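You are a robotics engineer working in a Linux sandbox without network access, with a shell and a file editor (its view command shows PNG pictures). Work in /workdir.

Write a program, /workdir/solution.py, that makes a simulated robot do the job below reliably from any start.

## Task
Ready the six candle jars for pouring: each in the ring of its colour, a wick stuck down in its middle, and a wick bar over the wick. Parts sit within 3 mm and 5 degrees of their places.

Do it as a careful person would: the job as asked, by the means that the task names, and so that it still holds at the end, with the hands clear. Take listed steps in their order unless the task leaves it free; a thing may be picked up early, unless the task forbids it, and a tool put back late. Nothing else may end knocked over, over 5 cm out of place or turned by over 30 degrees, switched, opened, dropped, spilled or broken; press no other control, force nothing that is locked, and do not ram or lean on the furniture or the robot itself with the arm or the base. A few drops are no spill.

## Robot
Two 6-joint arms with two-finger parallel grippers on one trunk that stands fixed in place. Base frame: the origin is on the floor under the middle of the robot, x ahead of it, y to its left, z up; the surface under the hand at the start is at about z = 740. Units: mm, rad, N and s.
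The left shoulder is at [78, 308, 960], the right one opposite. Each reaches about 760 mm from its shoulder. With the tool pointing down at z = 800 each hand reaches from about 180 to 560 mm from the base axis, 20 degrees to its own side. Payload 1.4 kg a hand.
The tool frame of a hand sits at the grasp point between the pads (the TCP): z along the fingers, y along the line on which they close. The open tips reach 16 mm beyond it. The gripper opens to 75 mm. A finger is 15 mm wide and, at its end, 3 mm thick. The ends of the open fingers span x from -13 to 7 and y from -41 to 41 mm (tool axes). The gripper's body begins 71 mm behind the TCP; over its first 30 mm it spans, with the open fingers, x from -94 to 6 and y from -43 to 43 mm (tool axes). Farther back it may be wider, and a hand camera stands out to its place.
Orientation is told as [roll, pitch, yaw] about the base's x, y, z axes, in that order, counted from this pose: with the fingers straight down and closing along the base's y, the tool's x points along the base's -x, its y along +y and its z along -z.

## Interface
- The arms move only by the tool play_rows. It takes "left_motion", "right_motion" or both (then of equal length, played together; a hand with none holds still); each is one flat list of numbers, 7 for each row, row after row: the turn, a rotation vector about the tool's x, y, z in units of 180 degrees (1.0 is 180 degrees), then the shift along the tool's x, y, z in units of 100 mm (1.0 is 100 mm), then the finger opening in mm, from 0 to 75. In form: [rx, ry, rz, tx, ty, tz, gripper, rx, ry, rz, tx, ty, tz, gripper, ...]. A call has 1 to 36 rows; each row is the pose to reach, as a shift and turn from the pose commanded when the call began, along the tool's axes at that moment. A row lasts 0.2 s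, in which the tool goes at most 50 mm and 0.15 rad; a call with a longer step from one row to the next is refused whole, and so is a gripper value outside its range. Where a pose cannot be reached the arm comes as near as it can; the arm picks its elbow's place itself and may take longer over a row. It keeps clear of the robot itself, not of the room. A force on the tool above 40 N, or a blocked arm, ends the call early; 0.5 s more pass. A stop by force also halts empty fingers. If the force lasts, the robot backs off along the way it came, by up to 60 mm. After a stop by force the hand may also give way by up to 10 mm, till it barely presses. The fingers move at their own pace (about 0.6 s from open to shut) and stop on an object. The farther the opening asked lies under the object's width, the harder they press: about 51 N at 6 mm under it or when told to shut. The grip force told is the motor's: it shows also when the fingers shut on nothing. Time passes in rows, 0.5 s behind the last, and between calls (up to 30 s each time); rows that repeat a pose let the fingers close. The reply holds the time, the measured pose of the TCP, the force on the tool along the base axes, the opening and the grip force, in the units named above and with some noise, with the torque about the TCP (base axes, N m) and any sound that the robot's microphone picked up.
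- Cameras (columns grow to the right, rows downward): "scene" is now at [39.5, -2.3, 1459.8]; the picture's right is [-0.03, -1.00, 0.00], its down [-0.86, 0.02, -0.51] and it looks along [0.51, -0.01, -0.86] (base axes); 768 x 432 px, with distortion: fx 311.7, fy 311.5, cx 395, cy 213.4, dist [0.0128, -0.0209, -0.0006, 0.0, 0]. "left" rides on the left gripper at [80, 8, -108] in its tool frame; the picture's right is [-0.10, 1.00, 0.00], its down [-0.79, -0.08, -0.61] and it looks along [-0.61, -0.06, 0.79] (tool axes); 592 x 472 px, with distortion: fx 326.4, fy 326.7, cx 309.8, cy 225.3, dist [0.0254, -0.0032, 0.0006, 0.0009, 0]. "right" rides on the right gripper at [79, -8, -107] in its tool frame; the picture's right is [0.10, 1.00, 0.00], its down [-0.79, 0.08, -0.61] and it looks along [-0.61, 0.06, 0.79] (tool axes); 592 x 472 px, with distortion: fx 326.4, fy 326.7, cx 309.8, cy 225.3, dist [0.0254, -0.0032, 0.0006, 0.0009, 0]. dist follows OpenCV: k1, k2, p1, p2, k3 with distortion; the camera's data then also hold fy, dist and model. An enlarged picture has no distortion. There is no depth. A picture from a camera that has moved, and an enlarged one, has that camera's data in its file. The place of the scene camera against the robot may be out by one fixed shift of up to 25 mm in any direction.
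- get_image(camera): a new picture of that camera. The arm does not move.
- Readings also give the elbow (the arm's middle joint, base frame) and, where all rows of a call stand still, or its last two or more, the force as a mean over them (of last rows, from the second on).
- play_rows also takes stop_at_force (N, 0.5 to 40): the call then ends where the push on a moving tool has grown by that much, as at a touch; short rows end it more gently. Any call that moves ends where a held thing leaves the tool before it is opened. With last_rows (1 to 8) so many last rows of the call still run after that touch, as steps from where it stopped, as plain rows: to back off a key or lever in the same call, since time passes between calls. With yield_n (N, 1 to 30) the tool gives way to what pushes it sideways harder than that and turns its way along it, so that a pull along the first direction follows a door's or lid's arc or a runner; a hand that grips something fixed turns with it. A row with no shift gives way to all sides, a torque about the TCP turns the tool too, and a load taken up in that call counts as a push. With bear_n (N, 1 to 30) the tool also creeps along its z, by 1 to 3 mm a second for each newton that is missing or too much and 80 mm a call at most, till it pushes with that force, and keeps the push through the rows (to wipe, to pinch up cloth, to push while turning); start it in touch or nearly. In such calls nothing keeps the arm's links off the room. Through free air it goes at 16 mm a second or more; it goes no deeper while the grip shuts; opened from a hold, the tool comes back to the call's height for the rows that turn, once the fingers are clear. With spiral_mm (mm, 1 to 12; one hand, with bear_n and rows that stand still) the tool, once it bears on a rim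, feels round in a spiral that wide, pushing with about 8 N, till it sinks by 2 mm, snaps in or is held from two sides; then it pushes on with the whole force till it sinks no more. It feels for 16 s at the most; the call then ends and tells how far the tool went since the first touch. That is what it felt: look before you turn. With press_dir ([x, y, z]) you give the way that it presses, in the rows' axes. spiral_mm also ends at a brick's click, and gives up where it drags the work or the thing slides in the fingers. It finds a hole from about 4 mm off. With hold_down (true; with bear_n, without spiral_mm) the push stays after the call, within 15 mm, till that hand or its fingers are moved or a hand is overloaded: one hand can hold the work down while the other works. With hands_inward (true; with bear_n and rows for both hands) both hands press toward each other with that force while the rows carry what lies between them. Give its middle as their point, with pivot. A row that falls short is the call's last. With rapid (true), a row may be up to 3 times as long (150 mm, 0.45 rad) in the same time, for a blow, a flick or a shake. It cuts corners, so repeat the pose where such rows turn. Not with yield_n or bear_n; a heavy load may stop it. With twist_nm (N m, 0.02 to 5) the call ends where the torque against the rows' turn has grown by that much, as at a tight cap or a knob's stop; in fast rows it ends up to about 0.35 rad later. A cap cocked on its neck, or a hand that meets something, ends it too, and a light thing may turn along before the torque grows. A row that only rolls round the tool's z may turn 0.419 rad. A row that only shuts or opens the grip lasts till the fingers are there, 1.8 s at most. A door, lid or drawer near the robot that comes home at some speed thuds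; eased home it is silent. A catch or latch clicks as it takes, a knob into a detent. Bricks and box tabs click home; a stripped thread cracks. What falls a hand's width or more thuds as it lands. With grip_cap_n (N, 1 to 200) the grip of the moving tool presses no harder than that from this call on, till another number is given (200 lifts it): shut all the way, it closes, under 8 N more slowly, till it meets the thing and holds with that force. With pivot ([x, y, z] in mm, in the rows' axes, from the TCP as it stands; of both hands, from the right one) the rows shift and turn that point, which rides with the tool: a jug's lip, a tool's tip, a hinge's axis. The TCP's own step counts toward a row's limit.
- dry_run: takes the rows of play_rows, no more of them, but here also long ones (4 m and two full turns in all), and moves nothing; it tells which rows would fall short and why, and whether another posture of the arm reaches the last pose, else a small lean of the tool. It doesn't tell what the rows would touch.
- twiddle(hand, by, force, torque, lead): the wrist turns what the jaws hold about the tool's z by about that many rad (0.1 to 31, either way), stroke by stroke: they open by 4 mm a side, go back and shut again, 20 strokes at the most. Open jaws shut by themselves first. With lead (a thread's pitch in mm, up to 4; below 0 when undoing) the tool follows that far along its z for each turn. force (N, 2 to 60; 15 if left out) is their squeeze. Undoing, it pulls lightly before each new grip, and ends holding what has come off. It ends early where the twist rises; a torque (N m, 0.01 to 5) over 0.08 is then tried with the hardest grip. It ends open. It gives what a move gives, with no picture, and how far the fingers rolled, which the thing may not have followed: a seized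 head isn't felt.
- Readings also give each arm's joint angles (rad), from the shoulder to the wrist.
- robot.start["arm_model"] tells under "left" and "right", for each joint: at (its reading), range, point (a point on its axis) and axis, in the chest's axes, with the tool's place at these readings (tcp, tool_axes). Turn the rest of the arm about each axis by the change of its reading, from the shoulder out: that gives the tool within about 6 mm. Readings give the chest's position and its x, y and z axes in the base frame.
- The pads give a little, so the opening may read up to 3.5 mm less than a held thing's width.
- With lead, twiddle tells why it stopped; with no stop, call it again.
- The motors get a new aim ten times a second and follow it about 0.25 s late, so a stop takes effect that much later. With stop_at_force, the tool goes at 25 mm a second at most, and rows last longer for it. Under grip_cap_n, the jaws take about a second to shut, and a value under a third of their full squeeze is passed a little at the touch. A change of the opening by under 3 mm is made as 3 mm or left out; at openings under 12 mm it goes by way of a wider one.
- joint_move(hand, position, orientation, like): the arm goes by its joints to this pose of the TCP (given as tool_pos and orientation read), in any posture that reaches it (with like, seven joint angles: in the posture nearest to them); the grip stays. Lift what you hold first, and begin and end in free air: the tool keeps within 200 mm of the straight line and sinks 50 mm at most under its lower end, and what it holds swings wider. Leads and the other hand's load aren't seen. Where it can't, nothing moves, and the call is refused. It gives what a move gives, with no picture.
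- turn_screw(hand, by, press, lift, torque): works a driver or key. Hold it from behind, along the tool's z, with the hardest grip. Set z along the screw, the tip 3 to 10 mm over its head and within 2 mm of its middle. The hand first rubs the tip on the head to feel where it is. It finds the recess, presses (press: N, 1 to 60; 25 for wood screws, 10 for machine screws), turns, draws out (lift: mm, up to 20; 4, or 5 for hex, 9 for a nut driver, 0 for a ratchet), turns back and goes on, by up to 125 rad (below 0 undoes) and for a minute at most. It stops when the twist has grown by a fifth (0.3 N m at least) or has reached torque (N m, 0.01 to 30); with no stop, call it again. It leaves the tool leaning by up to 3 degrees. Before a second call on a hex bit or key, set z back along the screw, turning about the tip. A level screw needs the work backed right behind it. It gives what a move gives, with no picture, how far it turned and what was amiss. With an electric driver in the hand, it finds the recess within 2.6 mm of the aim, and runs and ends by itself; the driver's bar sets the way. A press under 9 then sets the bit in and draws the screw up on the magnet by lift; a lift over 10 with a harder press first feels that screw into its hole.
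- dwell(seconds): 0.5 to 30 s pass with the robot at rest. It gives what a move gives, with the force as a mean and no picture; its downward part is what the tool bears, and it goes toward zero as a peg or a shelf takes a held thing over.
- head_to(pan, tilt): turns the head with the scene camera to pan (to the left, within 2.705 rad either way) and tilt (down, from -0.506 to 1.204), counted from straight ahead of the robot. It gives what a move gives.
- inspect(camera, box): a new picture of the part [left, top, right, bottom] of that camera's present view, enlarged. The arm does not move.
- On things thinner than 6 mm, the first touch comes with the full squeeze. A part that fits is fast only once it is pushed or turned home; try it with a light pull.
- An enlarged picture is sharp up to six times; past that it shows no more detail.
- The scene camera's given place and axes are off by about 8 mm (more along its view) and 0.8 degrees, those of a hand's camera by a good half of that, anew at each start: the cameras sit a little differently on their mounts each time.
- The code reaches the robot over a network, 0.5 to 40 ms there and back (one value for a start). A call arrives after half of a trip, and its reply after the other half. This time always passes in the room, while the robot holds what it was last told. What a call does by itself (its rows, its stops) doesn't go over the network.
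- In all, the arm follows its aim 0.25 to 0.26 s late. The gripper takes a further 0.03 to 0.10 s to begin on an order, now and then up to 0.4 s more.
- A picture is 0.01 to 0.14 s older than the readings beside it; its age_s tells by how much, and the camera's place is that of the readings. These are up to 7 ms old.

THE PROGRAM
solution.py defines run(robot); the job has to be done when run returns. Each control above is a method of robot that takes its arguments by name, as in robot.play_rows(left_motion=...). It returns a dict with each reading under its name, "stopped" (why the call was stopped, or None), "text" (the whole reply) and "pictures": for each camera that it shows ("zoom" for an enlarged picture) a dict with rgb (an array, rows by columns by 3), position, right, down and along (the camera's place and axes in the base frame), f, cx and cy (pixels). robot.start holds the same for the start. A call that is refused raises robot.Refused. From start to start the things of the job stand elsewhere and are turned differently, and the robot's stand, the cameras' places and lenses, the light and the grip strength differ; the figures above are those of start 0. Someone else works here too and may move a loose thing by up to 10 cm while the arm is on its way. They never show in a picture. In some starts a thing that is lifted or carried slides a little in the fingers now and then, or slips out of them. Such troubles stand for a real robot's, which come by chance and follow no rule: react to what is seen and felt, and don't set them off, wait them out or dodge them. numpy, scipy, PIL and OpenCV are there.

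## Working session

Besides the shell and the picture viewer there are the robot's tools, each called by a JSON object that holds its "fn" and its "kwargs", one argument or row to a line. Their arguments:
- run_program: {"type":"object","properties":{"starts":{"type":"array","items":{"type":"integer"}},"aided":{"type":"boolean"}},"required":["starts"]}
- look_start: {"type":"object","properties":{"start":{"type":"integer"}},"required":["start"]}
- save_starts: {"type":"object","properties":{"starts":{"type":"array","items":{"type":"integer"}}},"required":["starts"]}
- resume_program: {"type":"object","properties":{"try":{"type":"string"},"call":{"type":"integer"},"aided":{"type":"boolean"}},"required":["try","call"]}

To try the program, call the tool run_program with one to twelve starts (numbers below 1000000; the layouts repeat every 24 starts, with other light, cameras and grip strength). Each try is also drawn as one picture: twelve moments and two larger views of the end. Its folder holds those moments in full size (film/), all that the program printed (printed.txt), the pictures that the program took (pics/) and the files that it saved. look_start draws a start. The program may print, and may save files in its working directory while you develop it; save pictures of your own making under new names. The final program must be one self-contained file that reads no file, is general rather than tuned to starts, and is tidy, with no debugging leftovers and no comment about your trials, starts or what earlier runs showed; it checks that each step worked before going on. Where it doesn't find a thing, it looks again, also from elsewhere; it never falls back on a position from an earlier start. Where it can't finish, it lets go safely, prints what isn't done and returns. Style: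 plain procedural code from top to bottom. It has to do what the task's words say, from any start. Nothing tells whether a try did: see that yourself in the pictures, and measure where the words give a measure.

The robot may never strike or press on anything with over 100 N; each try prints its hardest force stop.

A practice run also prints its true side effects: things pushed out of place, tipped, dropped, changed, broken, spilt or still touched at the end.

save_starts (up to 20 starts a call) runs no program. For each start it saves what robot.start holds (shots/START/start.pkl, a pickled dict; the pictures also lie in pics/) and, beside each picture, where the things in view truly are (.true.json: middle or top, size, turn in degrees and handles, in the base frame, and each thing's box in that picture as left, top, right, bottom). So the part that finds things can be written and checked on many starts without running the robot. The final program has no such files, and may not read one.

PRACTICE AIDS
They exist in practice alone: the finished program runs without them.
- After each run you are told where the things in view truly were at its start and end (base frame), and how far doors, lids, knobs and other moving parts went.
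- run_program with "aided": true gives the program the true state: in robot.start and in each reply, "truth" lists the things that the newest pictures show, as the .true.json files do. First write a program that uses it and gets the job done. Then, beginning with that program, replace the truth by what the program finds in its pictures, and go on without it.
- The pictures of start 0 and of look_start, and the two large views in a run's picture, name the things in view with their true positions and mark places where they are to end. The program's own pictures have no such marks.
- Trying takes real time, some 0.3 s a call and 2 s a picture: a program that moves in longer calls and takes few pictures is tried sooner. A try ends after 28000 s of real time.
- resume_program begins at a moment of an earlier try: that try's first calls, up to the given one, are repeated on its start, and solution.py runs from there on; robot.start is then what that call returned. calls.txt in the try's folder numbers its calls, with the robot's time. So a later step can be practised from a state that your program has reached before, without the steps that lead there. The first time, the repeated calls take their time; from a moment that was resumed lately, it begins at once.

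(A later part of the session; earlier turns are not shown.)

```bash
cd /workdir; cat src/h_job.py
```

```text
# ---------------------------------------------------------------- the job

PATIENCE = 14  # rounds that may pass without one more part sitting well
MOST_SEARCHES = 3
MOST_PRESSES = 3


def set_up(scene):
    """Gets the arms out of the way, finds the board, and calibrates both arms against it."""
    for arm in scene.arms:
        synchronise(arm)
        follow(arm, [[parked(arm)]])
    find_board(scene)
    scene.poster = find_poster(scene)
    for arm in scene.arms:
        calibrate_arm(arm, scene.board)


def report(trouble):
    print("Setback: %s." % trouble)
    note("SETBACK", None, str(trouble))  # DEV


def back_off(scene, move):
    """After a setback: sets down what the hand still holds, or else just clears away."""
    arm, thing = move.pick.arm, move.thing
    try:
        if arm.hold is not None and holds(arm, thing.kind):
            rise(arm, max(5.0, BOARD_TOP + WICK_HEIGHT + 8 - held_pose(arm)[2, 3]))
            spot = cheapest(there.get(move.pick.hold) for there in ways_to_leave(scene, thing))
            set_down(scene, thing, spot or move.pick)
            return
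    except Trouble as trouble:
        report(trouble)
    let_go(arm, arm.width + 14, 45.0)


def make_move(scene, move):
    note("MOVE", None, move.thing.kind, move.thing.pose, move.ring, move.pick.arm.hand, move.cost, move.pick.tool, move.place and move.place.tool)  # DEV
    thing, stance = move.thing, move.pick
    threaded = thing.kind == "bar" and thing.ring is not None and thing.ring == move.ring
    try:
        if move.place is None:
            scene.setbacks.append(stance.tool)
            turn_bar(scene, thing, stance)
            return
        take(scene, thing, stance)
        if not threaded:
            rise(stance.arm, stance.lift)
            check_grip(stance.arm, thing.kind)
        stance = move.place
        if move.ring is None:
            set_down(scene, thing, stance)
        else:
            place(scene, thing, stance, move.ring, threaded)
    except Trouble as trouble:
        report(trouble)
        scene.setbacks.append(stance.tool)
        scene.tries["setback", thing.kind] += 1
        back_off(scene, move)


def look_at_seat(scene, thing):
    """Checks a seated part that is in doubt with a hand's camera, each time from another side."""
    top = stack(scene, thing.ring)[-1]
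    stance = cheapest(all_stances(scene, top.kind, top.pose, "place", top).values())
    note("DOUBT", None, thing.kind, thing.ring)  # DEV
    if stance is None:
        thing.good = False
        return
    scene.setbacks.append(stance.tool)
    check_seat(scene, hover_over(scene, stance), thing)


def hand_views(scene, arm):
    """Views of the table from a hand."""
    for yaw, reach in ((35, 250), (35, 430), (0, 430), (0, 250), (-40, 250), (-40, 430)):
        R = rz(SIDE[arm.hand] * yaw * DEG)
        tool = pose(shoulder(arm.hand) + R @ [reach, 0, -50], R @ tool_axes(0, 5 * DEG))
        if stance_cost(arm, tool, 0, [arm.grip], obstacles(scene)) < np.inf:
            travel(scene, arm, joints_for(arm, tool))
            yield look(arm)


def search_for(scene, kind):
    """Looks for missing parts from elsewhere: in other parts of the scene camera's view, then with the hands."""
    scene.tries["search", kind] += 1
    scene.misses += [thing.pose for thing in of_kind(scene, kind)
                     if thing.ring is None and not misses_at(scene, thing.pose) and not ways_to_take(scene, thing)]
    for x, y in product((300, 720), (520, 0, -520)):
        if is_short(scene, kind):
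            view = zoom_on_table(scene, x, y, (220, 280))
            note("SEARCH", view, kind)  # DEV
            add_confirmed(scene, finds(scene, [(view, candidates(scene, view, kind))], kind))
    for arm in scene.arms:
        for view in hand_views(scene, arm) if is_short(scene, kind) else ():
            note("SEARCH", view, kind)  # DEV
            add_loose(scene, finds(scene, [(view, candidates(scene, view, kind))], kind))
            if not is_short(scene, kind):
                break
        park(scene, arm)


def choose_move(scene, kind):
    """The next move toward seating the parts of this kind; where there is none, missing parts are searched for."""
    while open_rings(scene, kind):
        move = (preparing_move(scene) if kind == "jar" else None) or next_move(scene, kind)
        if move or scene.tries["search", kind] >= MOST_SEARCHES:
            return move
        search_for(scene, kind)
    return None


def wicks_to_press(scene, kind):
    """The wicks to stick down once the parts of this kind are in. Threading a bar may undo that, so it is done anew."""
    return [parts[1] for parts in (stack(scene, ring) for ring in range(len(RINGS)))
            if len(parts) > 1 and parts[-1].kind == kind and parts[1].good and not parts[1].stuck
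            and scene.tries["press", parts[1].ring] < MOST_PRESSES]


def one_round(scene):
    """Looks the table over and does the next thing; tells whether there was anything to do."""
    for arm in scene.arms:
        park(scene, arm)
    survey(scene)
    note("SURVEY", None, [sum(t.ring is None for t in of_kind(scene, k)) for k in KINDS], "%.0f s" % time.process_time())  # DEV
    LOG.append(("things", pickle.dumps([scene.things, scene.board, scene.cards, scene.poster, [a.calibration for a in scene.arms]])))  # DEV
    doubtful = [thing for ring in range(len(RINGS)) for thing in stack(scene, ring) if thing.good is None]
    if doubtful:
        look_at_seat(scene, doubtful[0])
        return True
    for kind in KINDS:
        move = choose_move(scene, kind)
        if move:
            make_move(scene, move)
            return True
        wicks = wicks_to_press(scene, kind)
        for wick in wicks:
            press_wick(scene, wick)
        if wicks:
            return True
    return False


def run(robot):
    scene = SimpleNamespace(robot=robot, arms=[make_arm(robot, hand) for hand in SIDE], things=[], cards=[],
                            setbacks=[], misses=[], tries=Counter())
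    SCENES.append(scene)  # DEV
    try:
        set_up(scene)
    except Trouble as trouble:
        print("Nothing is done: %s." % trouble)
        return
    progress = [0]
    while len(progress) - np.argmax(progress) <= PATIENCE:
        try:
            if not one_round(scene):
                break
        except Trouble as trouble:
            report(trouble)
        progress.append(sum(bool(thing.good) for thing in scene.things))
    for kind in KINDS:
        for ring in range(len(RINGS)):
            if not is_done(scene, kind, ring):
                print("Not done: the %s of ring %d." % (kind, ring + 1))
            elif kind == "wick" and not seated(scene, kind, ring).stuck:
                print("Not done: the wick of ring %d may not be stuck down." % (ring + 1))
```

```bash
cd /workdir; cat src/e_scene.py
```

```text
# ---------------------------------------------------------------- finding things on the table

KINDS = ("jar", "wick", "bar")
HEIGHT = {"jar": JAR_HEIGHT, "wick": WICK_HEIGHT, "bar": BAR_HEIGHT}
SEAT_HEIGHT = {"jar": -POCKET_DEPTH, "wick": JAR_FLOOR - POCKET_DEPTH, "bar": JAR_HEIGHT - POCKET_DEPTH - BOSS_HEIGHT}
LEAST_SUPPORT = {"jar": 0.5, "lying jar": 0.7, "wick": 0.55, "bar": 0.6}
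LEAST_APART = {"jar": 50.0, "wick": 15.0, "bar": 15.0}
SEAT_LEEWAY = {"jar": ((2, 2, 2), (1.5, 1.5, 0)), "wick": ((0, 2, 0), (0, 0, 0)), "bar": ((2, 2, 1), (1, 1, 5))}
STEADY_LEEWAY = {"jar": ((2, 2, 2), (0.1, 0.1, 0))}
STRAY_LEEWAY = {"jar": ((4, 4, 3), (4, 4, 0)), "wick": ((7, 7, 0), (0, 0, 0)), "bar": ((6, 6, 3), (4, 4, 15))}
SHIFT_ALLOWED, TURN_ALLOWED = 3.0, 5 * DEG
SEATED_SUPPORT = 0.45
PERCH = 5 * DEG
CAUGHT = 1.4 * DEG  # a jar that leans by more hangs on the edge of its pocket
MOST_LOOKS = 3
MOST_MISSES = 3
TALL = 1100.0
ON_SIDE = pose(JAR_FLANK[0] * EZ, rx(89.1 * DEG))  # a jar that lies, against the ground under its closed end


def seat(scene, kind, ring):
    """The pose in which a part is to end; a bar lies along the board's long side."""
    return scene.board @ pose(RINGS[ring] + SEAT_HEIGHT[kind] * EZ, rz(np.pi / 2))


def make_thing(kind, T, ring=None, merit=0.0):
    """A part: the ring that it is at, whether it sits well there (None: in doubt), and the rings that it suits."""
    return SimpleNamespace(kind=kind, pose=T, ring=ring, good=None, stuck=False, rings=range(len(RINGS)), looks=0,
                           merit=merit)


def middle(thing):
    return apply(thing.pose, [0, 0, HEIGHT[thing.kind] / 2])


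def is_lying(T):
    return lean(T) > 45 * DEG


def end_for_end(T):
    """The pose of a lying jar with its mouth at the other end."""
    return T @ inv(ON_SIDE) @ pose([0, -JAR_HEIGHT, 0], rz(np.pi)) @ ON_SIDE


def floors(scene):
    """What parts can rest on, besides the table."""
    return [column(scene.board, BOARD_TOP, BOARD_HALF)] + [column(T, CARD_TOP, CARD_HALF) for T in scene.cards]


def grounded(scene, places):
    """These places, set down on what lies under them."""
    tops = np.where(plan_distances(floors(scene), places) == 0, np.array(floors(scene))[:, -1:], TABLE)
    return np.c_[places[:, :2], tops.max(0)]


def scene_view(scene, picture):
    view = make_view(picture)
    view.camera = view.given @ scene.camera_error
    log_view(view, ("scene", pack(picture), view.camera))  # DEV
    return view


def zoom_on(scene, points):
    """An enlarged view from the scene camera that takes in these points."""
    full = np.array(scene.overview.masked.shape[::-1])
    pixels = project(scene.overview, points)
    size = full * np.clip(np.max(np.ptp(pixels, axis=0) / full), 1 / 6, 0.9)
    low = np.clip((pixels.min(0) + pixels.max(0) - size) / 2, 0, full - size - 1)
    box = [int(v) for v in (*low, *(low + size))]
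    return scene_view(scene, scene.robot.inspect(camera="scene", box=box)["pictures"]["zoom"])


def tint(scene, colours):
    """Colours without their brightness and the camera's cast: red against green, and yellow against blue."""
    r, g, b = np.moveaxis(np.log(colours + 4) - np.log(scene.grey), -1, 0)
    return np.stack([(r - g) / 1.4, (r + g - 2 * b) / 2.4], -1)


def colours_at(view, points):
    return sample(view.rgb, project(view, points))


def tint_at(scene, view, points):
    return np.median(tint(scene, colours_at(view, points)), axis=0)


def find_board(scene):
    """Finds the board, which fixes the world, and the scene camera's true place against it."""
    for pan in (0.0, 0.25, -0.25):
        scene.robot.head_to(pan=pan, tilt=0.98)
        scene.camera_error = pose()
        view = scene.overview = scene_view(scene, scene.robot.get_image(camera="scene")["pictures"]["scene"])
        places, turns = grid((350, -400), (700, 400), 4.0, BOARD_TOP), [rz(yaw * DEG) for yaw in (-6, 0, 6)]
        rough = best_matches(view, "board", places, turns, 1)[0]
        rough = fit(view, "board", rough, leeway((4, 4, 10), (0, 0, 4 * DEG))).pose
        scene.board = shifted(rough, (BOARD_TOP - rough[2, 3]) * EZ)
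        close = zoom_on(scene, apply(rough, block(BOARD_HALF + 10, 0, 0)))
        seen = fit(close, "board", rough, swivel(close, rough, 5.0, 0.7 * DEG))
        if seen.support > 0.7:
            scene.camera_error = inv(close.given) @ scene.board @ inv(seen.pose) @ close.given
            view.camera, close.camera = view.given @ scene.camera_error, close.given @ scene.camera_error
            table = apply(scene.board, grid((-280, -400), (200, 400), 10.0, TABLE - BOARD_TOP))
            scene.grey = np.median(colours_at(view, table), axis=0)
            band = circle((RING_OUTER + POCKET_RADIUS) / 2, 0, 24)
            scene.ring_tints = np.array([tint_at(scene, close, apply(scene.board, band + ring)) for ring in RINGS])
            return
    raise Trouble("the board was not found")


def find_poster(scene):
    """The poster, as an obstacle: the foot of the large light patch behind the board."""
    low = scene.board[:2, 3] + [BOARD_HALF[0] + 20, -450]
    places = grid(low, low + [280, 900], 2.0, TABLE)
    light = colours_at(scene.overview, places.reshape(-1, len(np.unique(places[:, 0])), 3)).min(2)
    mask = cv2.morphologyEx(np.uint8(light > np.percentile(light, [25, 95]).mean()), cv2.MORPH_CLOSE, np.ones((3, 3)))
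    cv2.drawContours(mask, cv2.findContours(mask, cv2.RETR_EXTERNAL, cv2.CHAIN_APPROX_SIMPLE)[0], -1, 1, -1)
    mask = cv2.morphologyEx(mask, cv2.MORPH_OPEN, cv2.getStructuringElement(cv2.MORPH_ELLIPSE, (15, 15)))
    patches = cv2.findContours(mask, cv2.RETR_EXTERNAL, cv2.CHAIN_APPROX_SIMPLE)[0]
    if not patches:
        return []
    corners = low + 2.0 * cv2.convexHull(max(patches, key=cv2.contourArea))[:, 0] - scene.overview.camera[:2, 3]
    sides = np.roll(corners, 1, axis=0) - corners
    front = sides[np.argmax(np.abs(sides[:, 1]) * (corners[:, 0] < corners[:, 0].min() + 60))]
    axes = pose(scene.overview.camera[:3, 3], rz(wrap(heading(front) - np.pi / 2, np.pi)))
    x, y = (corners @ axes[:2, :2]).T
    y *= x.min() / x
    return [column(axes @ pose([x.min() + 100, (y.min() + y.max()) / 2, 0]), TALL, (100, np.ptp(y) / 2 + 10))]


def find_card(scene, views):
    """The card on which the wicks stand: where it last was, else anywhere."""
    guesses = scene.cards
    for afresh in (False, True):
        if afresh:
            places = grid((200, -650), (700, 650), 5.0, CARD_TOP)
            shade = tint(scene, colours_at(scene.overview, places))
            places = places[(shade[:, 1] - shade[:, 0] > 0.06) & (plan_distances(floors(scene)[:1], places)[0] > 50)]
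            guesses = best_matches(scene.overview, "card", places, [rz(yaw * DEG) for yaw in range(0, 180, 4)], 2)
        for seen in (fit(view, "card", T, leeway((3, 3, 0), (0, 0, 2 * DEG))) for T in guesses for view in views):
            if seen.support * seen.count > 110:
                return [seen.pose]
    return []


def best_matches(view, kind, places, turns, count):
    """The poses, apart from each other, at which a view looks most like this shape."""
    if len(places) == 0:
        return []
    scores = scan(view, kind, turns, places)
    best, found = scores.max(0), []
    for _ in range(count):
        k = best.argmax()
        found.append(pose(places[k], turns[scores[:, k].argmax()]))
        best[np.linalg.norm(places - places[k], axis=1) < 20] = -1
    return found


def busy_places(scene, view, mark):
    """The places on the table over which, at the offset mark, the view shows edges of something unknown."""
    places = grounded(scene, grid((150, -760), (820, 760), 3.0, 0.0))
    busy = cv2.GaussianBlur(np.hypot(view.edges[..., 0], view.edges[..., 1]), (0, 0), 3)
    busy *= 1 - covering(view, scene.things)
    places = places[np.concatenate([sample(busy, project(view, part + mark)) for part in np.array_split(places, 8)]) > 0.22]
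    return places[plan_distances(scene.poster, places)[0] > 0] if scene.poster else places


def candidates(scene, view, kind):
    """The poses in which things of this kind may be; after a setback with a jar, one may lie on its side."""
    mark = {"jar": [JAR_BORE, 0, JAR_HEIGHT], "wick": [0, 0, 10], "bar": [0, 0, BAR_HEIGHT]}[kind]
    turns = [rz(yaw * DEG) for yaw in range(0, 180, 10 if kind == "bar" else 180)]
    found = best_matches(view, kind, busy_places(scene, view, mark), turns, 10)
    if kind == "jar" and scene.tries["setback", kind]:
        turns = [rz(yaw * DEG) @ ON_SIDE[:3, :3] for yaw in range(0, 360, 10)]
        lying = best_matches(view, kind, busy_places(scene, view, 2 * ON_SIDE[:3, 3]) + ON_SIDE[:3, 3], turns, 3)
        found += lying + [end_for_end(T) for T in lying]
    return found


def covering(view, things):
    return cover(view, [apply(thing.pose, piece) for thing in things for piece in PIECES[thing.kind]], 2)


def in_front(view, things, T):
    """Mask of those things that are nearer to the camera than T, seen from above."""
    def distance(place):
        return np.linalg.norm((place - view.camera)[:2, 3])
    return covering(view, [thing for thing in things if distance(thing.pose) < distance(T) - 15])


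def stands_out(view, T, hidden):
    """Whether a wick at T shows as a line that differs alike from what is on either side of it."""
    points, tangents = straight_edge(10 * EZ, WICK_HEIGHT * EZ)
    points = apply(T, points)
    across = 2.4 * WICK_RADIUS * unit(np.cross(T[:3, 2], T[:3, 3] - view.camera[:3, 3]))
    left, centre, right = (colours_at(view, points + side * across) for side in (-1, 0, 1))
    shown = sample(hidden, project(view, points)) == 0
    return shown.any() and np.mean(((centre - left) * (centre - right)).sum(1)[shown] > view.noise ** 2) > 0.5


def by_tip(view, T, hidden):
    """A wick at T, moved along the line of sight to where the stroke that it draws in the picture ends."""
    rises = np.arange(-12, 7, 0.2)
    points = apply(T, np.outer(WICK_HEIGHT + rises, EZ))
    if sample(1 - (hidden | view.masked), project(view, points)).min() < 1:
        return T
    sight = apply(T, WICK_HEIGHT * EZ) - view.camera[:3, 3]
    across = 2 * WICK_RADIUS * unit(np.cross(EZ, sight))
    left, centre, right = (colours_at(view, points + side * across) for side in (-1, 0, 1))
    own = np.median(centre[rises < -7], axis=0)
    likeness = np.linalg.norm(centre - (left + right) / 2, axis=1) - np.linalg.norm(centre - own, axis=1)
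    slope = min(2.0, np.hypot(sight[0], sight[1]) / abs(sight[2]))
    return shifted(T, rises[np.cumsum(likeness).argmax()] * slope * unit(sight * [1, 1, 0]))


def misses_at(scene, T):
    """How often a hand has found nothing at this place."""
    return sum(np.linalg.norm((T - other)[:3, 3]) < 8 for other in scene.misses)


def recognise(scene, view, kind, T, leniency=0.0, z_leeway=0.0):
    """The loose thing of this kind that the view shows near T, or None."""
    hidden = in_front(view, scene.things, T)
    seen = fit(view, kind, T, leeway((3, 3, z_leeway), (0, 0, 4 * DEG * (kind == "bar" or is_lying(T)))), hidden)
    thing = make_thing(kind, seen.pose, merit=seen.support ** 2 * np.sqrt(seen.count))
    thing.support = seen.support  # DEV
    if seen.count < 20 or seen.support < LEAST_SUPPORT["lying jar" if is_lying(T) else kind] - leniency:
        return None
    if kind == "jar":
        rim = apply(seen.pose, circle((JAR_RADIUS + JAR_BORE) / 2, JAR_HEIGHT, 32))
        back = apply(seen.pose, np.outer(range(10, 51, 5), EZ)) + JAR_FLANK[0] * EZ
        shade = tint_at(scene, view, back if is_lying(T) else rim)
        hues = unit(scene.ring_tints)
        thing.rings = np.flatnonzero(hues @ hues[np.argmax(hues @ shade)] > 0.9)
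        return thing if np.linalg.norm(shade) > 0.06 else None
    if kind == "bar":
        shade = tint_at(scene, view, apply(seen.pose, [[x, 0, BAR_HEIGHT] for x in (-30, -20, 20, 30)]))
        return thing if shade[1] - shade[0] > 0.04 and shade[0] > -0.1 else None
    return thing if stands_out(view, seen.pose, hidden | view.masked) else None


def jar_wall(view, T):
    """Mask of what a jar hides of its inside."""
    mouth = cover(view, [apply(T, circle(JAR_BORE - 2, JAR_HEIGHT, 24))], 0)
    return cover(view, [apply(T, PIECES["jar"][0])], 0) & (1 - mouth)


def pocket_edge(view, T):
    """Mask of where the board hides the foot of a seated jar."""
    mouth = cover(view, [apply(T, circle(POCKET_RADIUS, POCKET_DEPTH, 24))], 0)
    return cover(view, [apply(T, circle(POCKET_RADIUS, 0, 24))], 2) & (1 - mouth)


def of_kind(scene, kind):
    return [thing for thing in scene.things if thing.kind == kind]


def seated(scene, kind, ring):
    return next((thing for thing in of_kind(scene, kind) if thing.ring == ring), None)


def stack(scene, ring):
    """The parts that are at a ring, from the lowest up."""
    return list(filter(None, (seated(scene, kind, ring) for kind in KINDS)))


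def perched_bar(view, level, hidden, otherwise):
    """The pose of a bar that has one end of its boss on the jar's rim, if that fits the view better than a level one."""
    fits = [fit(view, "bar", level @ pose(abs(end) * BOSS_HEIGHT / 2 * EZ, ry(end * PERCH)),
                leeway((2, 2, 0.2), (0, 0, 3 * DEG)), hidden) for end in (0, -1, 1)]
    best = max(fits, key=lambda seen: seen.support)
    note("perch", view, *[seen.support for seen in fits])  # DEV
    return best.pose if best.support > fits[0].support + 0.025 else otherwise


def see_seated(scene, view, kind, ring, T, leeways=SEAT_LEEWAY):
    """The pose, near T, in which a view shows a part at its ring, or None.

    The leeway is told along the line of sight, across it and upward: a view hardly shows how far away a wick is.
    """
    shape, bar = kind, seated(scene, "bar", ring)
    hidden = in_front(view, scene.things, T)
    if kind == "jar":
        hidden |= covering(view, [bar] if bar else []) | pocket_edge(view, T)
    elif kind == "wick" and bar:
        shape = "wick end"
    elif kind == "wick":
        hidden |= jar_wall(view, shifted(T, -JAR_FLOOR * EZ))
    shift, turn = leeways[kind]
    sight = rz(heading((T - view.camera)[:3, 3]))
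    seen = fit(view, shape, T, leeway(shift, np.array(turn) * DEG, sight), hidden)
    note("seat", view, shape, T, seen.pose, seen.support, seen.count, ring)  # DEV
    if seen.support < (LEAST_SUPPORT[kind] if leeways is STRAY_LEEWAY else SEATED_SUPPORT):
        return None
    if kind == "jar" and leeways is SEAT_LEEWAY and lean(seen.pose) < CAUGHT:
        return see_seated(scene, view, kind, ring, upright(seen.pose), STEADY_LEEWAY)
    if kind == "wick" and leeways is STRAY_LEEWAY:
        return by_tip(view, seen.pose, hidden)
    if kind == "bar" and leeways is SEAT_LEEWAY:
        return perched_bar(view, shifted(upright(seen.pose), (T - seen.pose)[2, 3] * EZ), hidden, seen.pose)
    return seen.pose


def see_goal(scene, view, kind, ring):
    """The seat for a part as this view shows it, which takes out the camera's error; None if it is not seen."""
    T = seat(scene, kind, ring)
    if kind == "jar":
        hidden = covering(view, [thing for thing in scene.things if thing.ring is not None])
        seen = fit(view, "board", scene.board, swivel(view, scene.board, 0.8, 0.2 * DEG), hidden)
        note("board", view, "board", scene.board, seen.pose, seen.support, seen.count)  # DEV
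        return pose((seen.pose @ inv(scene.board) @ T)[:3, 3], T[:3, :3]) if seen.support > 0.6 else T
    jar = seat(scene, "jar", ring)
    seen = see_seated(scene, view, "jar", ring, seated(scene, "jar", ring).pose, STEADY_LEEWAY)
    if seen is None:
        return None
    return shifted(T, apply(seen, JAR_HEIGHT * EZ) - apply(jar, JAR_HEIGHT * EZ) - goal_shift(scene, kind, ring))


def goal_shift(scene, kind, ring):
    """Wick and bar go halfway between the middle of the ring and that of the jar, which has a little play in it."""
    if kind == "jar":
        return np.zeros(3)
    return (seated(scene, "jar", ring).pose - seat(scene, "jar", ring))[:3, 3] * [0.5, 0.5, 0]


def measure(scene, view, kind, ring, leeways=SEAT_LEEWAY):
    """A seated part's pose in this view and in the world, and its misfit as a share of what the job allows."""
    goal = see_goal(scene, view, kind, ring)
    if goal is None:
        return None
    error = (goal - seat(scene, kind, ring))[:3, 3] - goal_shift(scene, kind, ring)
    known = kind == "wick" and leeways is SEAT_LEEWAY
    seen = see_seated(scene, view, kind, ring, shifted(seated(scene, kind, ring).pose, error) if known else goal, leeways)
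    if seen is None:
        return None
    shift = (seen - goal)[:3, 3]
    turn = wrap(heading(seen[:3, 0]) - heading(goal[:3, 0]), np.pi) if kind == "bar" else 0.0
    note("measure", view, kind, ring, None, shift + goal_shift(scene, kind, ring), turn / DEG, lean(seen) / DEG)  # DEV
    misfit = max(np.linalg.norm(shift * [1, 1, 0.6]) / SHIFT_ALLOWED, np.hypot(lean(seen), turn) / TURN_ALLOWED)
    return SimpleNamespace(shown=seen, pose=shifted(seen, -error), goal=goal, misfit=misfit)


def review_seats(scene, view):
    """Puts in doubt those seated parts that the view does not show well in their places."""
    for ring in range(len(RINGS)):
        for thing in stack(scene, ring):
            seen = measure(scene, view, thing.kind, ring)
            if thing.good and thing.looks < MOST_LOOKS and (seen is None or seen.misfit > 0.8):
                thing.good = None


def in_view(view, kind, T):
    pixels = project(view, apply(T, np.vstack(PIECES[kind])))
    return bool(np.all(pixels > 3) and np.all(pixels < np.array(view.masked.shape[::-1]) - 3))


def is_short(scene, kind):
    """Whether parts of this kind are missing; finds that have failed a hand before do not count."""
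    sure = [thing for thing in of_kind(scene, kind) if thing.ring is not None or not misses_at(scene, thing.pose)]
    return len(sure) < len(RINGS)


def is_wanted(scene, thing):
    """Whether a find is of a kind that is short, and is neither known already nor known to be false."""
    gaps = [np.linalg.norm(middle(thing) - middle(other)) for other in of_kind(scene, thing.kind)]
    return (is_short(scene, thing.kind) and min(gaps, default=np.inf) > LEAST_APART[thing.kind]
            and misses_at(scene, thing.pose) < MOST_MISSES)


def finds(scene, view_poses, kind):
    """The things of a kind that these views show near these poses."""
    return [recognise(scene, view, kind, T) for view, poses in view_poses for T in poses if in_view(view, kind, T)]


def ranked(scene, found):
    return sorted(filter(None, found), key=lambda thing: -thing.merit / (1 + misses_at(scene, thing.pose)))


def add_loose(scene, found):
    for thing in ranked(scene, found):
        if is_wanted(scene, thing):
            scene.things.append(thing)


def add_confirmed(scene, found):
    """Adds those finds that a much enlarged view bears out."""
    for rough in ranked(scene, found):
        if is_wanted(scene, rough):
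            view = zoom_on(scene, apply(rough.pose, np.vstack(PIECES[rough.kind])))
            thing = recognise(scene, view, rough.kind, rough.pose, 0.1)
            note("confirm", view, rough.kind, rough.pose, thing and thing.pose, thing and thing.support, rough.support)  # DEV
            add_loose(scene, [thing])


def add_fallen_in(scene, view, kind):
    """Adds the wicks or bars that have come down in or on a seated jar."""
    for ring in range(len(RINGS)):
        if is_short(scene, kind) and kind != "jar" and len(stack(scene, ring)) == KINDS.index(kind):
            seen = measure(scene, view, kind, ring, STRAY_LEEWAY)
            if seen and not misses_at(scene, seen.pose):
                scene.things.append(make_thing(kind, seen.pose, ring))


def zoom_on_table(scene, x, y, half):
    return zoom_on(scene, block(half, TABLE, TABLE + JAR_HEIGHT) + [x, scene.board[1, 3] + y, 0])


def survey(scene):
    """Looks the table over with the scene camera: first where things last were, then everywhere."""
    earlier = [thing for thing in scene.things if thing.ring is None and not misses_at(scene, thing.pose)]
    scene.things = [thing for thing in scene.things if thing.ring is not None]
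    close = zoom_on(scene, apply(scene.board, block(BOARD_HALF, 0, 85)))
    review_seats(scene, close)
    views = [zoom_on_table(scene, 510, y, (300, 290)) for y in (250, -230)]
    scene.cards = find_card(scene, views)
    for kind in KINDS:
        places = [thing.pose for thing in earlier if thing.kind == kind]
        add_loose(scene, finds(scene, [(view, places) for view in views], kind))
        add_fallen_in(scene, close, kind)
        if is_short(scene, kind):
            add_confirmed(scene, finds(scene, [(view, candidates(scene, view, kind)) for view in views], kind))
```

```bash
cd /workdir; cat src/f_plan.py
```

```text
# ---------------------------------------------------------------- planning
# A hold tells how a hand has a part: how far the fingers are tilted, and for a bar how far off its
# middle they are. A stance is a pose of the tool for picking up or setting down with such a hold.

TILTS = np.array([5, 15, 25, 33, 40, 46, 51, 56, 62]) * DEG
RIGHTING_TILTS = np.array([-39, -34, 5, 25, 40, 51, 56]) * DEG  # some are a quarter turn apart
GRIP_HEIGHT = {"jar": 42.0, "wick": 70.0, "bar": 19.5}
THICKNESS = {"jar": 2 * JAR_FLANK[1], "wick": 2 * WICK_RADIUS, "bar": 2 * BAR_HALF[1]}
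PICK_OPENING = {"jar": OPEN, "wick": 28.0, "bar": 38.0}
RELEASE_OPENING = {"jar": 68.0, "wick": 16.0, "bar": 27.0}
PICK_LIFT = {"jar": 48.0, "wick": 42.0, "bar": 42.0}
PLACE_LIFT = {"jar": 45.0, "wick": 64.0, "bar": 44.0}
DETOUR = {"jar": 15.0, "wick": 60.0, "bar": 15.0}
FLAT_VIEW = {"jar": 0.0, "wick": 8.0, "bar": 45.0}  # what it costs when the camera sees a seat almost edge-on
SEAT_ROOM = {"jar": 36.0, "wick": 28.0, "bar": 42.0}
AWKWARD = 25.0  # the cost of a pick above which a bar is first turned
PINCH, PINCH_HEIGHT = np.array([1.5, 0, 12.0]), 80.0  # where the fingertips hold a wick's end to press it down
PRESS_OPENING, PRESS_LIFT = 18.0, 30.0
SAFE_GAP = 14.0
SWELLING = np.array([0, 0, 0, 0, 0, 8.0, 0, 18.0])  # added to low obstacles that the hand travels over


def is_done(scene, kind, ring):
    return any(thing.ring == ring and thing.good for thing in of_kind(scene, kind))


def own_body(arm):
    """The arm's foot and its half of the robot's stand."""
    T = base_error(arm.hand, arm.calibration)
    return [column(T @ pose(shoulder(arm.hand)), 1020.0, thickness=60.0),
            column(T @ pose([0, 210 * SIDE[arm.hand], 0]), 860.0, (158, 210))]


def room(scene):
    """The fixed obstacles. Beyond the things of the job there may be walls, so that counts as blocked."""
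    y = [thing.pose[1, 3] for thing in scene.things]
    left, right = max(y + [330]) + 120, min(y + [-330]) - 120
    far = max([thing.pose[0, 3] for thing in scene.things] + [760]) + 65
    walls = [column(pose([500, side, 0]), TALL, (500, 100)) for side in (left + 100, right - 100)]
    walls.append(column(pose([far + 100, 0, 0]), TALL, (100, 1000)))
    return floors(scene) + scene.poster + walls + [c for arm in scene.arms for c in own_body(arm)]


def obstacles(scene, *without):
    things = [thing for thing in scene.things if not any(thing is other for other in without)]
    return np.array(room(scene) + [c for thing in things for c in columns_of(thing.kind, thing.pose)])


def strain(q):
    """How awkward a posture is: a nearly straight arm and a bent wrist make the tool unsteady."""
    bend = elbow_bend(q) / DEG
    return max(0.0, 42 - bend) ** 2 / 50 + max(0.0, 30 - bend) ** 2 / 25 + (q[4] / 0.6) ** 2 + (q[5] / 1.3) ** 2


def stance_cost(arm, tool, lift, widths, columns):
    """The cost of coming straight down to this pose with the fingers at these widths; infinite if that won't do."""
    q, above = joints_for(arm, tool), joints_for(arm, shifted(tool, lift * EZ))
    if not (within_limits(q, 0.1) and within_limits(above, 0.1)):
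        return np.inf
    body = apply(tool, hand_skin(arm.hand, widths[0])[1])
    body_gap = min(clearance(columns, body), body[:, 2].min() - TABLE)
    if body_gap < 5:
        return np.inf
    finger_gap = min(clearance(columns, apply(tool, hand_skin(arm.hand, width)[0]), 10.0) for width in widths)
    if finger_gap < 2.5:
        return np.inf
    return (strain(q) + strain(above)) / 2 + (20 - body_gap) ** 2 / 16 + (10 - finger_gap) ** 2 / 10


def ways_round(arm, kind, T, purpose):
    """The ways in which the hand can stand at a part: offset along it, yaw, roll, and what that costs."""
    outward = heading(T[:3, 3] - shoulder(arm.hand))
    if kind != "bar":
        ways = [(0, outward + swing * DEG, 0, 0) for swing in (0, 15, -15, 30, -30, 50, -50, 70, -70, 90, -90)]
        return ways + [(7, outward, 0, 10)] * (kind == "jar")
    along = outward + wrap(heading(T[:3, 0]) - outward, np.pi)
    ends = (along, along - np.copysign(np.pi, along - outward))
    if purpose == "turn":
        return [(offset, yaw + askew * DEG, 0, (offset / 12) ** 2) for askew in (55, -55, 40, -40, 25, -25)
                for offset in (0, 14, 28, 40) if offset + abs(askew) < 70 for yaw in ends]
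    if purpose == "pick":
        return [(offset, yaw, 0, (offset / 12) ** 2) for offset in (4, 12, 20, 30, 40) for yaw in ends]
    return [(offset, yaw, np.copysign(roll, wrap(outward - yaw)) * DEG, (roll / 3.5) ** 2)
            for offset in (4, 12, 20) for yaw in ends for roll in (0, 4, 7, 10, 12, 14)]


def tried_before(scene, tool):
    """What it costs that the tool has had setbacks in this pose."""
    return 6 * sum(np.all(np.abs(tool - other)[:3] < [0.2, 0.2, 0.2, 12]) for other in scene.setbacks)


def stances(scene, arm, kind, T, purpose, columns):
    """For each hold, the best stance in which this arm can pick, place or turn a part at T."""
    lift = (PLACE_LIFT if purpose == "place" else PICK_LIFT)[kind]
    opening = {"pick": PICK_OPENING[kind], "place": RELEASE_OPENING[kind], "turn": OPEN}[purpose]
    best = {}
    for offset, yaw, roll, extra in ways_round(arm, kind, T, purpose):
        for tilt in TILTS:
            part = pose(T[:3, 3], rz(yaw) @ rx(roll))
            tool = part @ pose([-offset, 0, GRIP_HEIGHT[kind]], tool_axes(0, tilt))
            hold, least = (arm.hand, tilt, offset), extra + (tilt / 0.5) ** 2 + tried_before(scene, tool)
            if purpose == "place" and tilt > 42 * DEG:
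                least += FLAT_VIEW[kind]
            bound = best[hold].cost if hold in best else np.inf
            if least + strain(joints_for(arm, tool)) < bound:
                cost = least + stance_cost(arm, tool, lift, (opening, THICKNESS[kind]), columns)
                if cost < bound:
                    best[hold] = SimpleNamespace(arm=arm, hold=hold, part=part, tool=tool, lift=lift, opening=opening,
                                                 cost=cost)
    return best


def all_stances(scene, kind, T, purpose, without):
    """The stances of both arms, as if one thing were not there. A wick that goes through the bar is no obstacle."""
    threaded = [wick for wick in of_kind(scene, "wick") if kind == "bar" and np.linalg.norm((wick.pose - T)[:2, 3]) < 10]
    columns = obstacles(scene, without, *threaded)
    return {hold: stance for arm in scene.arms for hold, stance in stances(scene, arm, kind, T, purpose, columns).items()}


def ways_to_right(arm, T, tilt):
    """The yaws of the hand at a jar that is being stood up, each with the jar's axes against it and what that costs.

    A lying jar is taken across, even a little askew, or end to end by fingers that reach past its middle.
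    """
    if not is_lying(T):
        return [(way[1], rz(np.pi / 2), 0) for way in ways_round(arm, "jar", T, "place")]
    x, y, _ = np.eye(3)
    ways = [(y, end * x, askew, abs(askew) / 2) for end in (1, -1) for askew in (0, 20, -20)]
    ways += [(x, end * y, 0, 10) for end in (1, -1) if tilt > 45 * DEG]
    return [(heading(T[:3, 2]) - heading(axis) + askew * DEG, np.c_[side, np.cross(axis, side), axis], extra)
            for side, axis, askew, extra in ways]


def righting_stances(scene, jar, T):
    """For each hold, the best stance for a jar at T that is being stood up."""
    columns, best, lift = obstacles(scene, jar), {}, PLACE_LIFT["jar"]
    for arm, tilt in product(scene.arms, RIGHTING_TILTS):
        for yaw, axes, extra in ways_to_right(arm, T, tilt):
            endwise = abs(axes[1, 2])
            grasp = (JAR_HEIGHT / 2 if endwise else GRIP_HEIGHT["jar"]) * EZ
            part = pose(apply(T, grasp), rz(yaw) @ axes) @ pose(-grasp)
            tool = pose(apply(T, grasp), tool_axes(yaw, tilt)) @ pose(14 * endwise * EZ)
            hold = (arm.hand, *np.round(part[:3, 2] @ tool[:3, :3], 2), endwise * tilt)
            cost = extra + stance_cost(arm, tool, lift, (OPEN, THICKNESS["jar"]), columns) + tried_before(scene, tool)
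            if cost < (best[hold].cost if hold in best else np.inf):
                best[hold] = SimpleNamespace(arm=arm, hold=hold, part=part, tool=tool, lift=lift, opening=OPEN, cost=cost)
    return best


def ways_to_take(scene, thing):
    """The stances for picking a thing up; a bar comes off its wick the way that it went on."""
    if is_lying(thing.pose):
        return righting_stances(scene, thing, thing.pose)
    on_wick = thing.kind == "bar" and thing.ring is not None
    return all_stances(scene, thing.kind, thing.pose, "place" if on_wick else "pick", thing)


def press_stance(scene, wick):
    """The best stance for pinching a seated wick's end. At some tilts the wrist can't be levelled without shifting it."""
    columns, found = obstacles(scene, wick), []
    for arm, tilt in product(scene.arms, TILTS[np.abs(TILTS - 15 * DEG) > 5 * DEG]):
        for _, yaw, _, _ in ways_round(arm, "wick", wick.pose, "press"):
            tool = pose(apply(wick.pose, PINCH_HEIGHT * EZ), tool_axes(yaw, tilt)) @ pose(-PINCH)
            cost = stance_cost(arm, tool, PRESS_LIFT, (PRESS_OPENING, THICKNESS["wick"]), columns)
            cost += (tilt / 0.5) ** 2 + (joints_for(arm, tool)[4] / 0.15) ** 2 + tried_before(scene, tool)
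            if cost < np.inf:
                found.append(SimpleNamespace(arm=arm, tool=tool, lift=PRESS_LIFT, opening=PRESS_OPENING, cost=cost))
    return cheapest(found)


def cheapest(options):
    return min(filter(None, options), key=lambda option: option.cost, default=None)


def least_cost(stances):
    return min((stance.cost for stance in stances.values()), default=np.inf)


def carry(thing, picks, places, ring=None, extra=0.0):
    """The best way to take a thing from one of these stances to another with the same hold."""
    return cheapest(SimpleNamespace(thing=thing, pick=picks[hold], place=places[hold], ring=ring,
                                    cost=picks[hold].cost + places[hold].cost + extra) for hold in picks if hold in places)


def free_spots(scene, thing):
    """Places on the bare table, with room around them, those first that both arms reach well."""
    places = grid((270, -330), (520, 331), 20.0, TABLE)
    gaps = plan_distances(obstacles(scene, thing), places).min(0)
    order = np.argsort(np.linalg.norm(places[:, :2] - [350, 0], axis=1) - 3 * np.minimum(gaps, 80))
    spots = []
    for place in places[order][gaps[order] > 45]:
        if all(np.linalg.norm(place - other) > 80 for other in spots):
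            spots.append(place)
    return [pose(place, rz(yaw * DEG)) for place in spots[:8] for yaw in ((0, 40, -40) if thing.kind == "bar" else (0,))]


def ways_to_leave(scene, thing):
    """For each free spot, the stances for setting a thing down there."""
    return [all_stances(scene, thing.kind, spot, "pick", thing) for spot in free_spots(scene, thing)]


def carry_by_stages(scene, thing, picks, places):
    """The first half of a carry that sets the thing down on the way, to take it anew."""
    options = []
    for there in ways_to_leave(scene, thing):
        onward = carry(thing, there, places)
        options.append(onward and carry(thing, picks, there, extra=onward.cost + DETOUR[thing.kind]))
    return cheapest(options)


def stand_up(scene, jar):
    """The best move toward standing a lying jar on a free spot; it may first have to be laid down another way round."""
    picks, spots = ways_to_take(scene, jar), free_spots(scene, jar)
    standing = [righting_stances(scene, jar, spot) for spot in spots]
    options = [carry(jar, picks, there) for there in standing]
    for spot, yaw in product(spots[:5], range(0, 360, 45)):
        laid = righting_stances(scene, jar, spot @ pose(R=rz(yaw * DEG)) @ pose([0, JAR_HEIGHT / 2, 0]) @ ON_SIDE)
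        onward = cheapest(carry(jar, laid, there) for there in standing)
        options.append(onward and carry(jar, picks, laid, extra=onward.cost + DETOUR["jar"]))
    return cheapest(options)


def swing_stance(scene, thing):
    """The best stance from which the shut fingers can push the nearer end of a bar round toward the robot."""
    columns, found, lift = obstacles(scene, thing), [], PICK_LIFT["bar"]
    for arm, tilt in product(scene.arms, TILTS):
        outward = unit((thing.pose[:3, 3] - shoulder(arm.hand)) * [1, 1, 0])
        along = -np.sign(thing.pose[:3, 0] @ outward) * thing.pose[:3, 0]
        across = unit(outward - (outward @ along) * along)
        start = thing.pose[:3, 3] + (BAR_HALF[0] + 9) * along - 9 * across + (GRIP_HEIGHT["bar"] - 1) * EZ
        tool, stroke = pose(start, tool_axes(heading(start - shoulder(arm.hand)), tilt)), -38 * along - 30 * across
        cost = sum(stance_cost(arm, shifted(tool, share * stroke), lift, [0], columns) for share in (0, 1))
        part = pose(thing.pose[:3, 3] - 15 * along, rz(heading(along - across)))
        if cost < np.inf and abs(along @ outward) < 0.7:
            found.append(SimpleNamespace(arm=arm, hold=None, part=part, tool=tool, lift=lift, opening=0, stroke=stroke,
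                                         cost=cost + tried_before(scene, tool)))
    return cheapest(found)


def turn_handy(scene, thing):
    """The best way to make a bar easy to take: by closing the fingers on it askew or, failing that, by a push."""
    pinches, options = sorted(all_stances(scene, "bar", thing.pose, "turn", thing).values(), key=lambda way: way.cost), []
    for stance in pinches[:8] or filter(None, [swing_stance(scene, thing)]):
        then = least_cost(all_stances(scene, "bar", stance.part, "pick", thing))
        options.append(SimpleNamespace(thing=thing, pick=stance, place=None, ring=None, cost=stance.cost + min(then, 200)))
    return cheapest(options)


def in_the_way(scene, kind, ring):
    """The uppermost thing that is on or near a seat, other than the parts that belong under it."""
    centre, below = seat(scene, kind, ring)[None, :3, 3], KINDS[:KINDS.index(kind)]
    things = [thing for thing in scene.things if not (thing.ring == ring and thing.kind in below)
              and plan_distances(columns_of(thing.kind, thing.pose), centre).min() < SEAT_ROOM[kind]]
    return max(things, key=lambda thing: KINDS.index(thing.kind), default=None)


def clear_away(scene, thing):
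    picks = ways_to_take(scene, thing)
    return cheapest(carry(thing, picks, there) for there in ways_to_leave(scene, thing))


def move_to(scene, kind, ring, things, picks):
    """The best move toward seating one of these things, which can be picked from these stances, at a ring."""
    there = in_the_way(scene, kind, ring)
    if there and (there.kind != kind or ring not in there.rings):
        return clear_away(scene, there)
    places = all_stances(scene, kind, seat(scene, kind, ring), "place", there)
    suited = [(thing, stances) for thing, stances in zip(things, picks)
              if thing is there or (not there and thing.ring is None and ring in thing.rings)]
    move = cheapest(carry(thing, stances, places, ring) for thing, stances in suited)
    if places and (move is None or (move.cost > least_cost(places) + DETOUR[kind] + 8 and not there)):
        easiest = sorted((pair for pair in suited if pair[1]), key=lambda pair: least_cost(pair[1]))[:2]
        move = cheapest([move] + [carry_by_stages(scene, thing, stances, places) for thing, stances in easiest])
    return move


def fetch_early(scene, thing):
    """A move toward bringing out a loose part if it would be hard to get at once the board is full, else None."""
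    if apply(inv(scene.board), thing.pose[:3, 3])[0] < 0:
        return None
    full = [make_thing(kind, seat(scene, kind, ring), ring) for kind in KINDS[:2] for ring in range(len(RINGS))]
    later = SimpleNamespace(**{**vars(scene), "things": scene.things + full})
    now = least_cost(ways_to_take(scene, thing))
    if least_cost(ways_to_take(later, thing)) < max(AWKWARD, now + 5):
        return None
    handier = turn_handy(scene, thing) if thing.kind == "bar" and now > AWKWARD else None
    return handier if handier and handier.cost < now else clear_away(scene, thing)


def preparing_move(scene):
    """What comes before the next jar is seated: standing up a lying jar, or fetching a part from behind the board."""
    loose = sorted((thing for thing in scene.things if thing.ring is None), key=lambda thing: -lean(thing.pose))
    moves = ((stand_up if is_lying(thing.pose) else fetch_early)(scene, thing) for thing in loose)
    return next(filter(None, moves), None)


def open_rings(scene, kind):
    """The rings at which a part of this kind comes next."""
    return [ring for ring in range(len(RINGS)) if not is_done(scene, kind, ring)
            and all(is_done(scene, other, ring) for other in KINDS[:KINDS.index(kind)])]


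def next_move(scene, kind):
    """The best move toward seating one more part of this kind, the far row first; None if there is none."""
    rings = open_rings(scene, kind)
    things = [thing for thing in of_kind(scene, kind) if rings and not thing.good]
    picks = [ways_to_take(scene, thing) for thing in things]
    move = next(filter(None, (move_to(scene, kind, ring, things, picks) for ring in rings)), None)
    if kind == "bar" and (move is None or move.pick.cost > AWKWARD and move.thing.ring is None):
        handier = cheapest(turn_handy(scene, thing) for thing, stances in zip(things, picks)
                           if thing.ring is None and least_cost(stances) > AWKWARD)
        if handier and (move is None or handier.cost < move.pick.cost):
            return handier
    return move


def raised(q, angle):
    """The posture with the shoulder raised, and the wrist keeping the tool's tilt as far as it can."""
    return np.clip(q + [0, -angle, 0, angle, 0, 0], Q_MIN, Q_MAX - 0.02)


def route(arm, goal, columns, load):
    """A joint path to goal, no higher than it must be to keep the hand and its load clear."""
    points, options = np.vstack([*hand_skin(arm.hand, arm.grip), load]), []
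    swollen = columns + np.outer(columns[:, -1] < 1000, SWELLING)

    def least_gap(a, b, columns):
        placed = (apply(tool_pose(arm, q), points) for q in np.linspace(a, b, int(np.abs(b - a).max() / 0.02) + 2))
        return min(min(clearance(columns, at, SAFE_GAP), at[:, 2].min() - TABLE) for at in placed)

    for height in np.arange(0, 330, 25):
        up, over = (raised(q, max(0.0, TABLE + 75 + height - tool_pose(arm, q)[2, 3]) / 400) for q in (arm.q, goal))
        short = SAFE_GAP - least_gap(up, over, swollen)
        for end, top in ((arm.q, up), (goal, over)):
            short += max(0.0, least_gap(end, end, columns) - least_gap(end, top, columns) - 2)
        options.append((short, height, [up, over, goal]))
        if short <= 0:
            break
    return min(options, key=lambda option: option[:2])[2]
```

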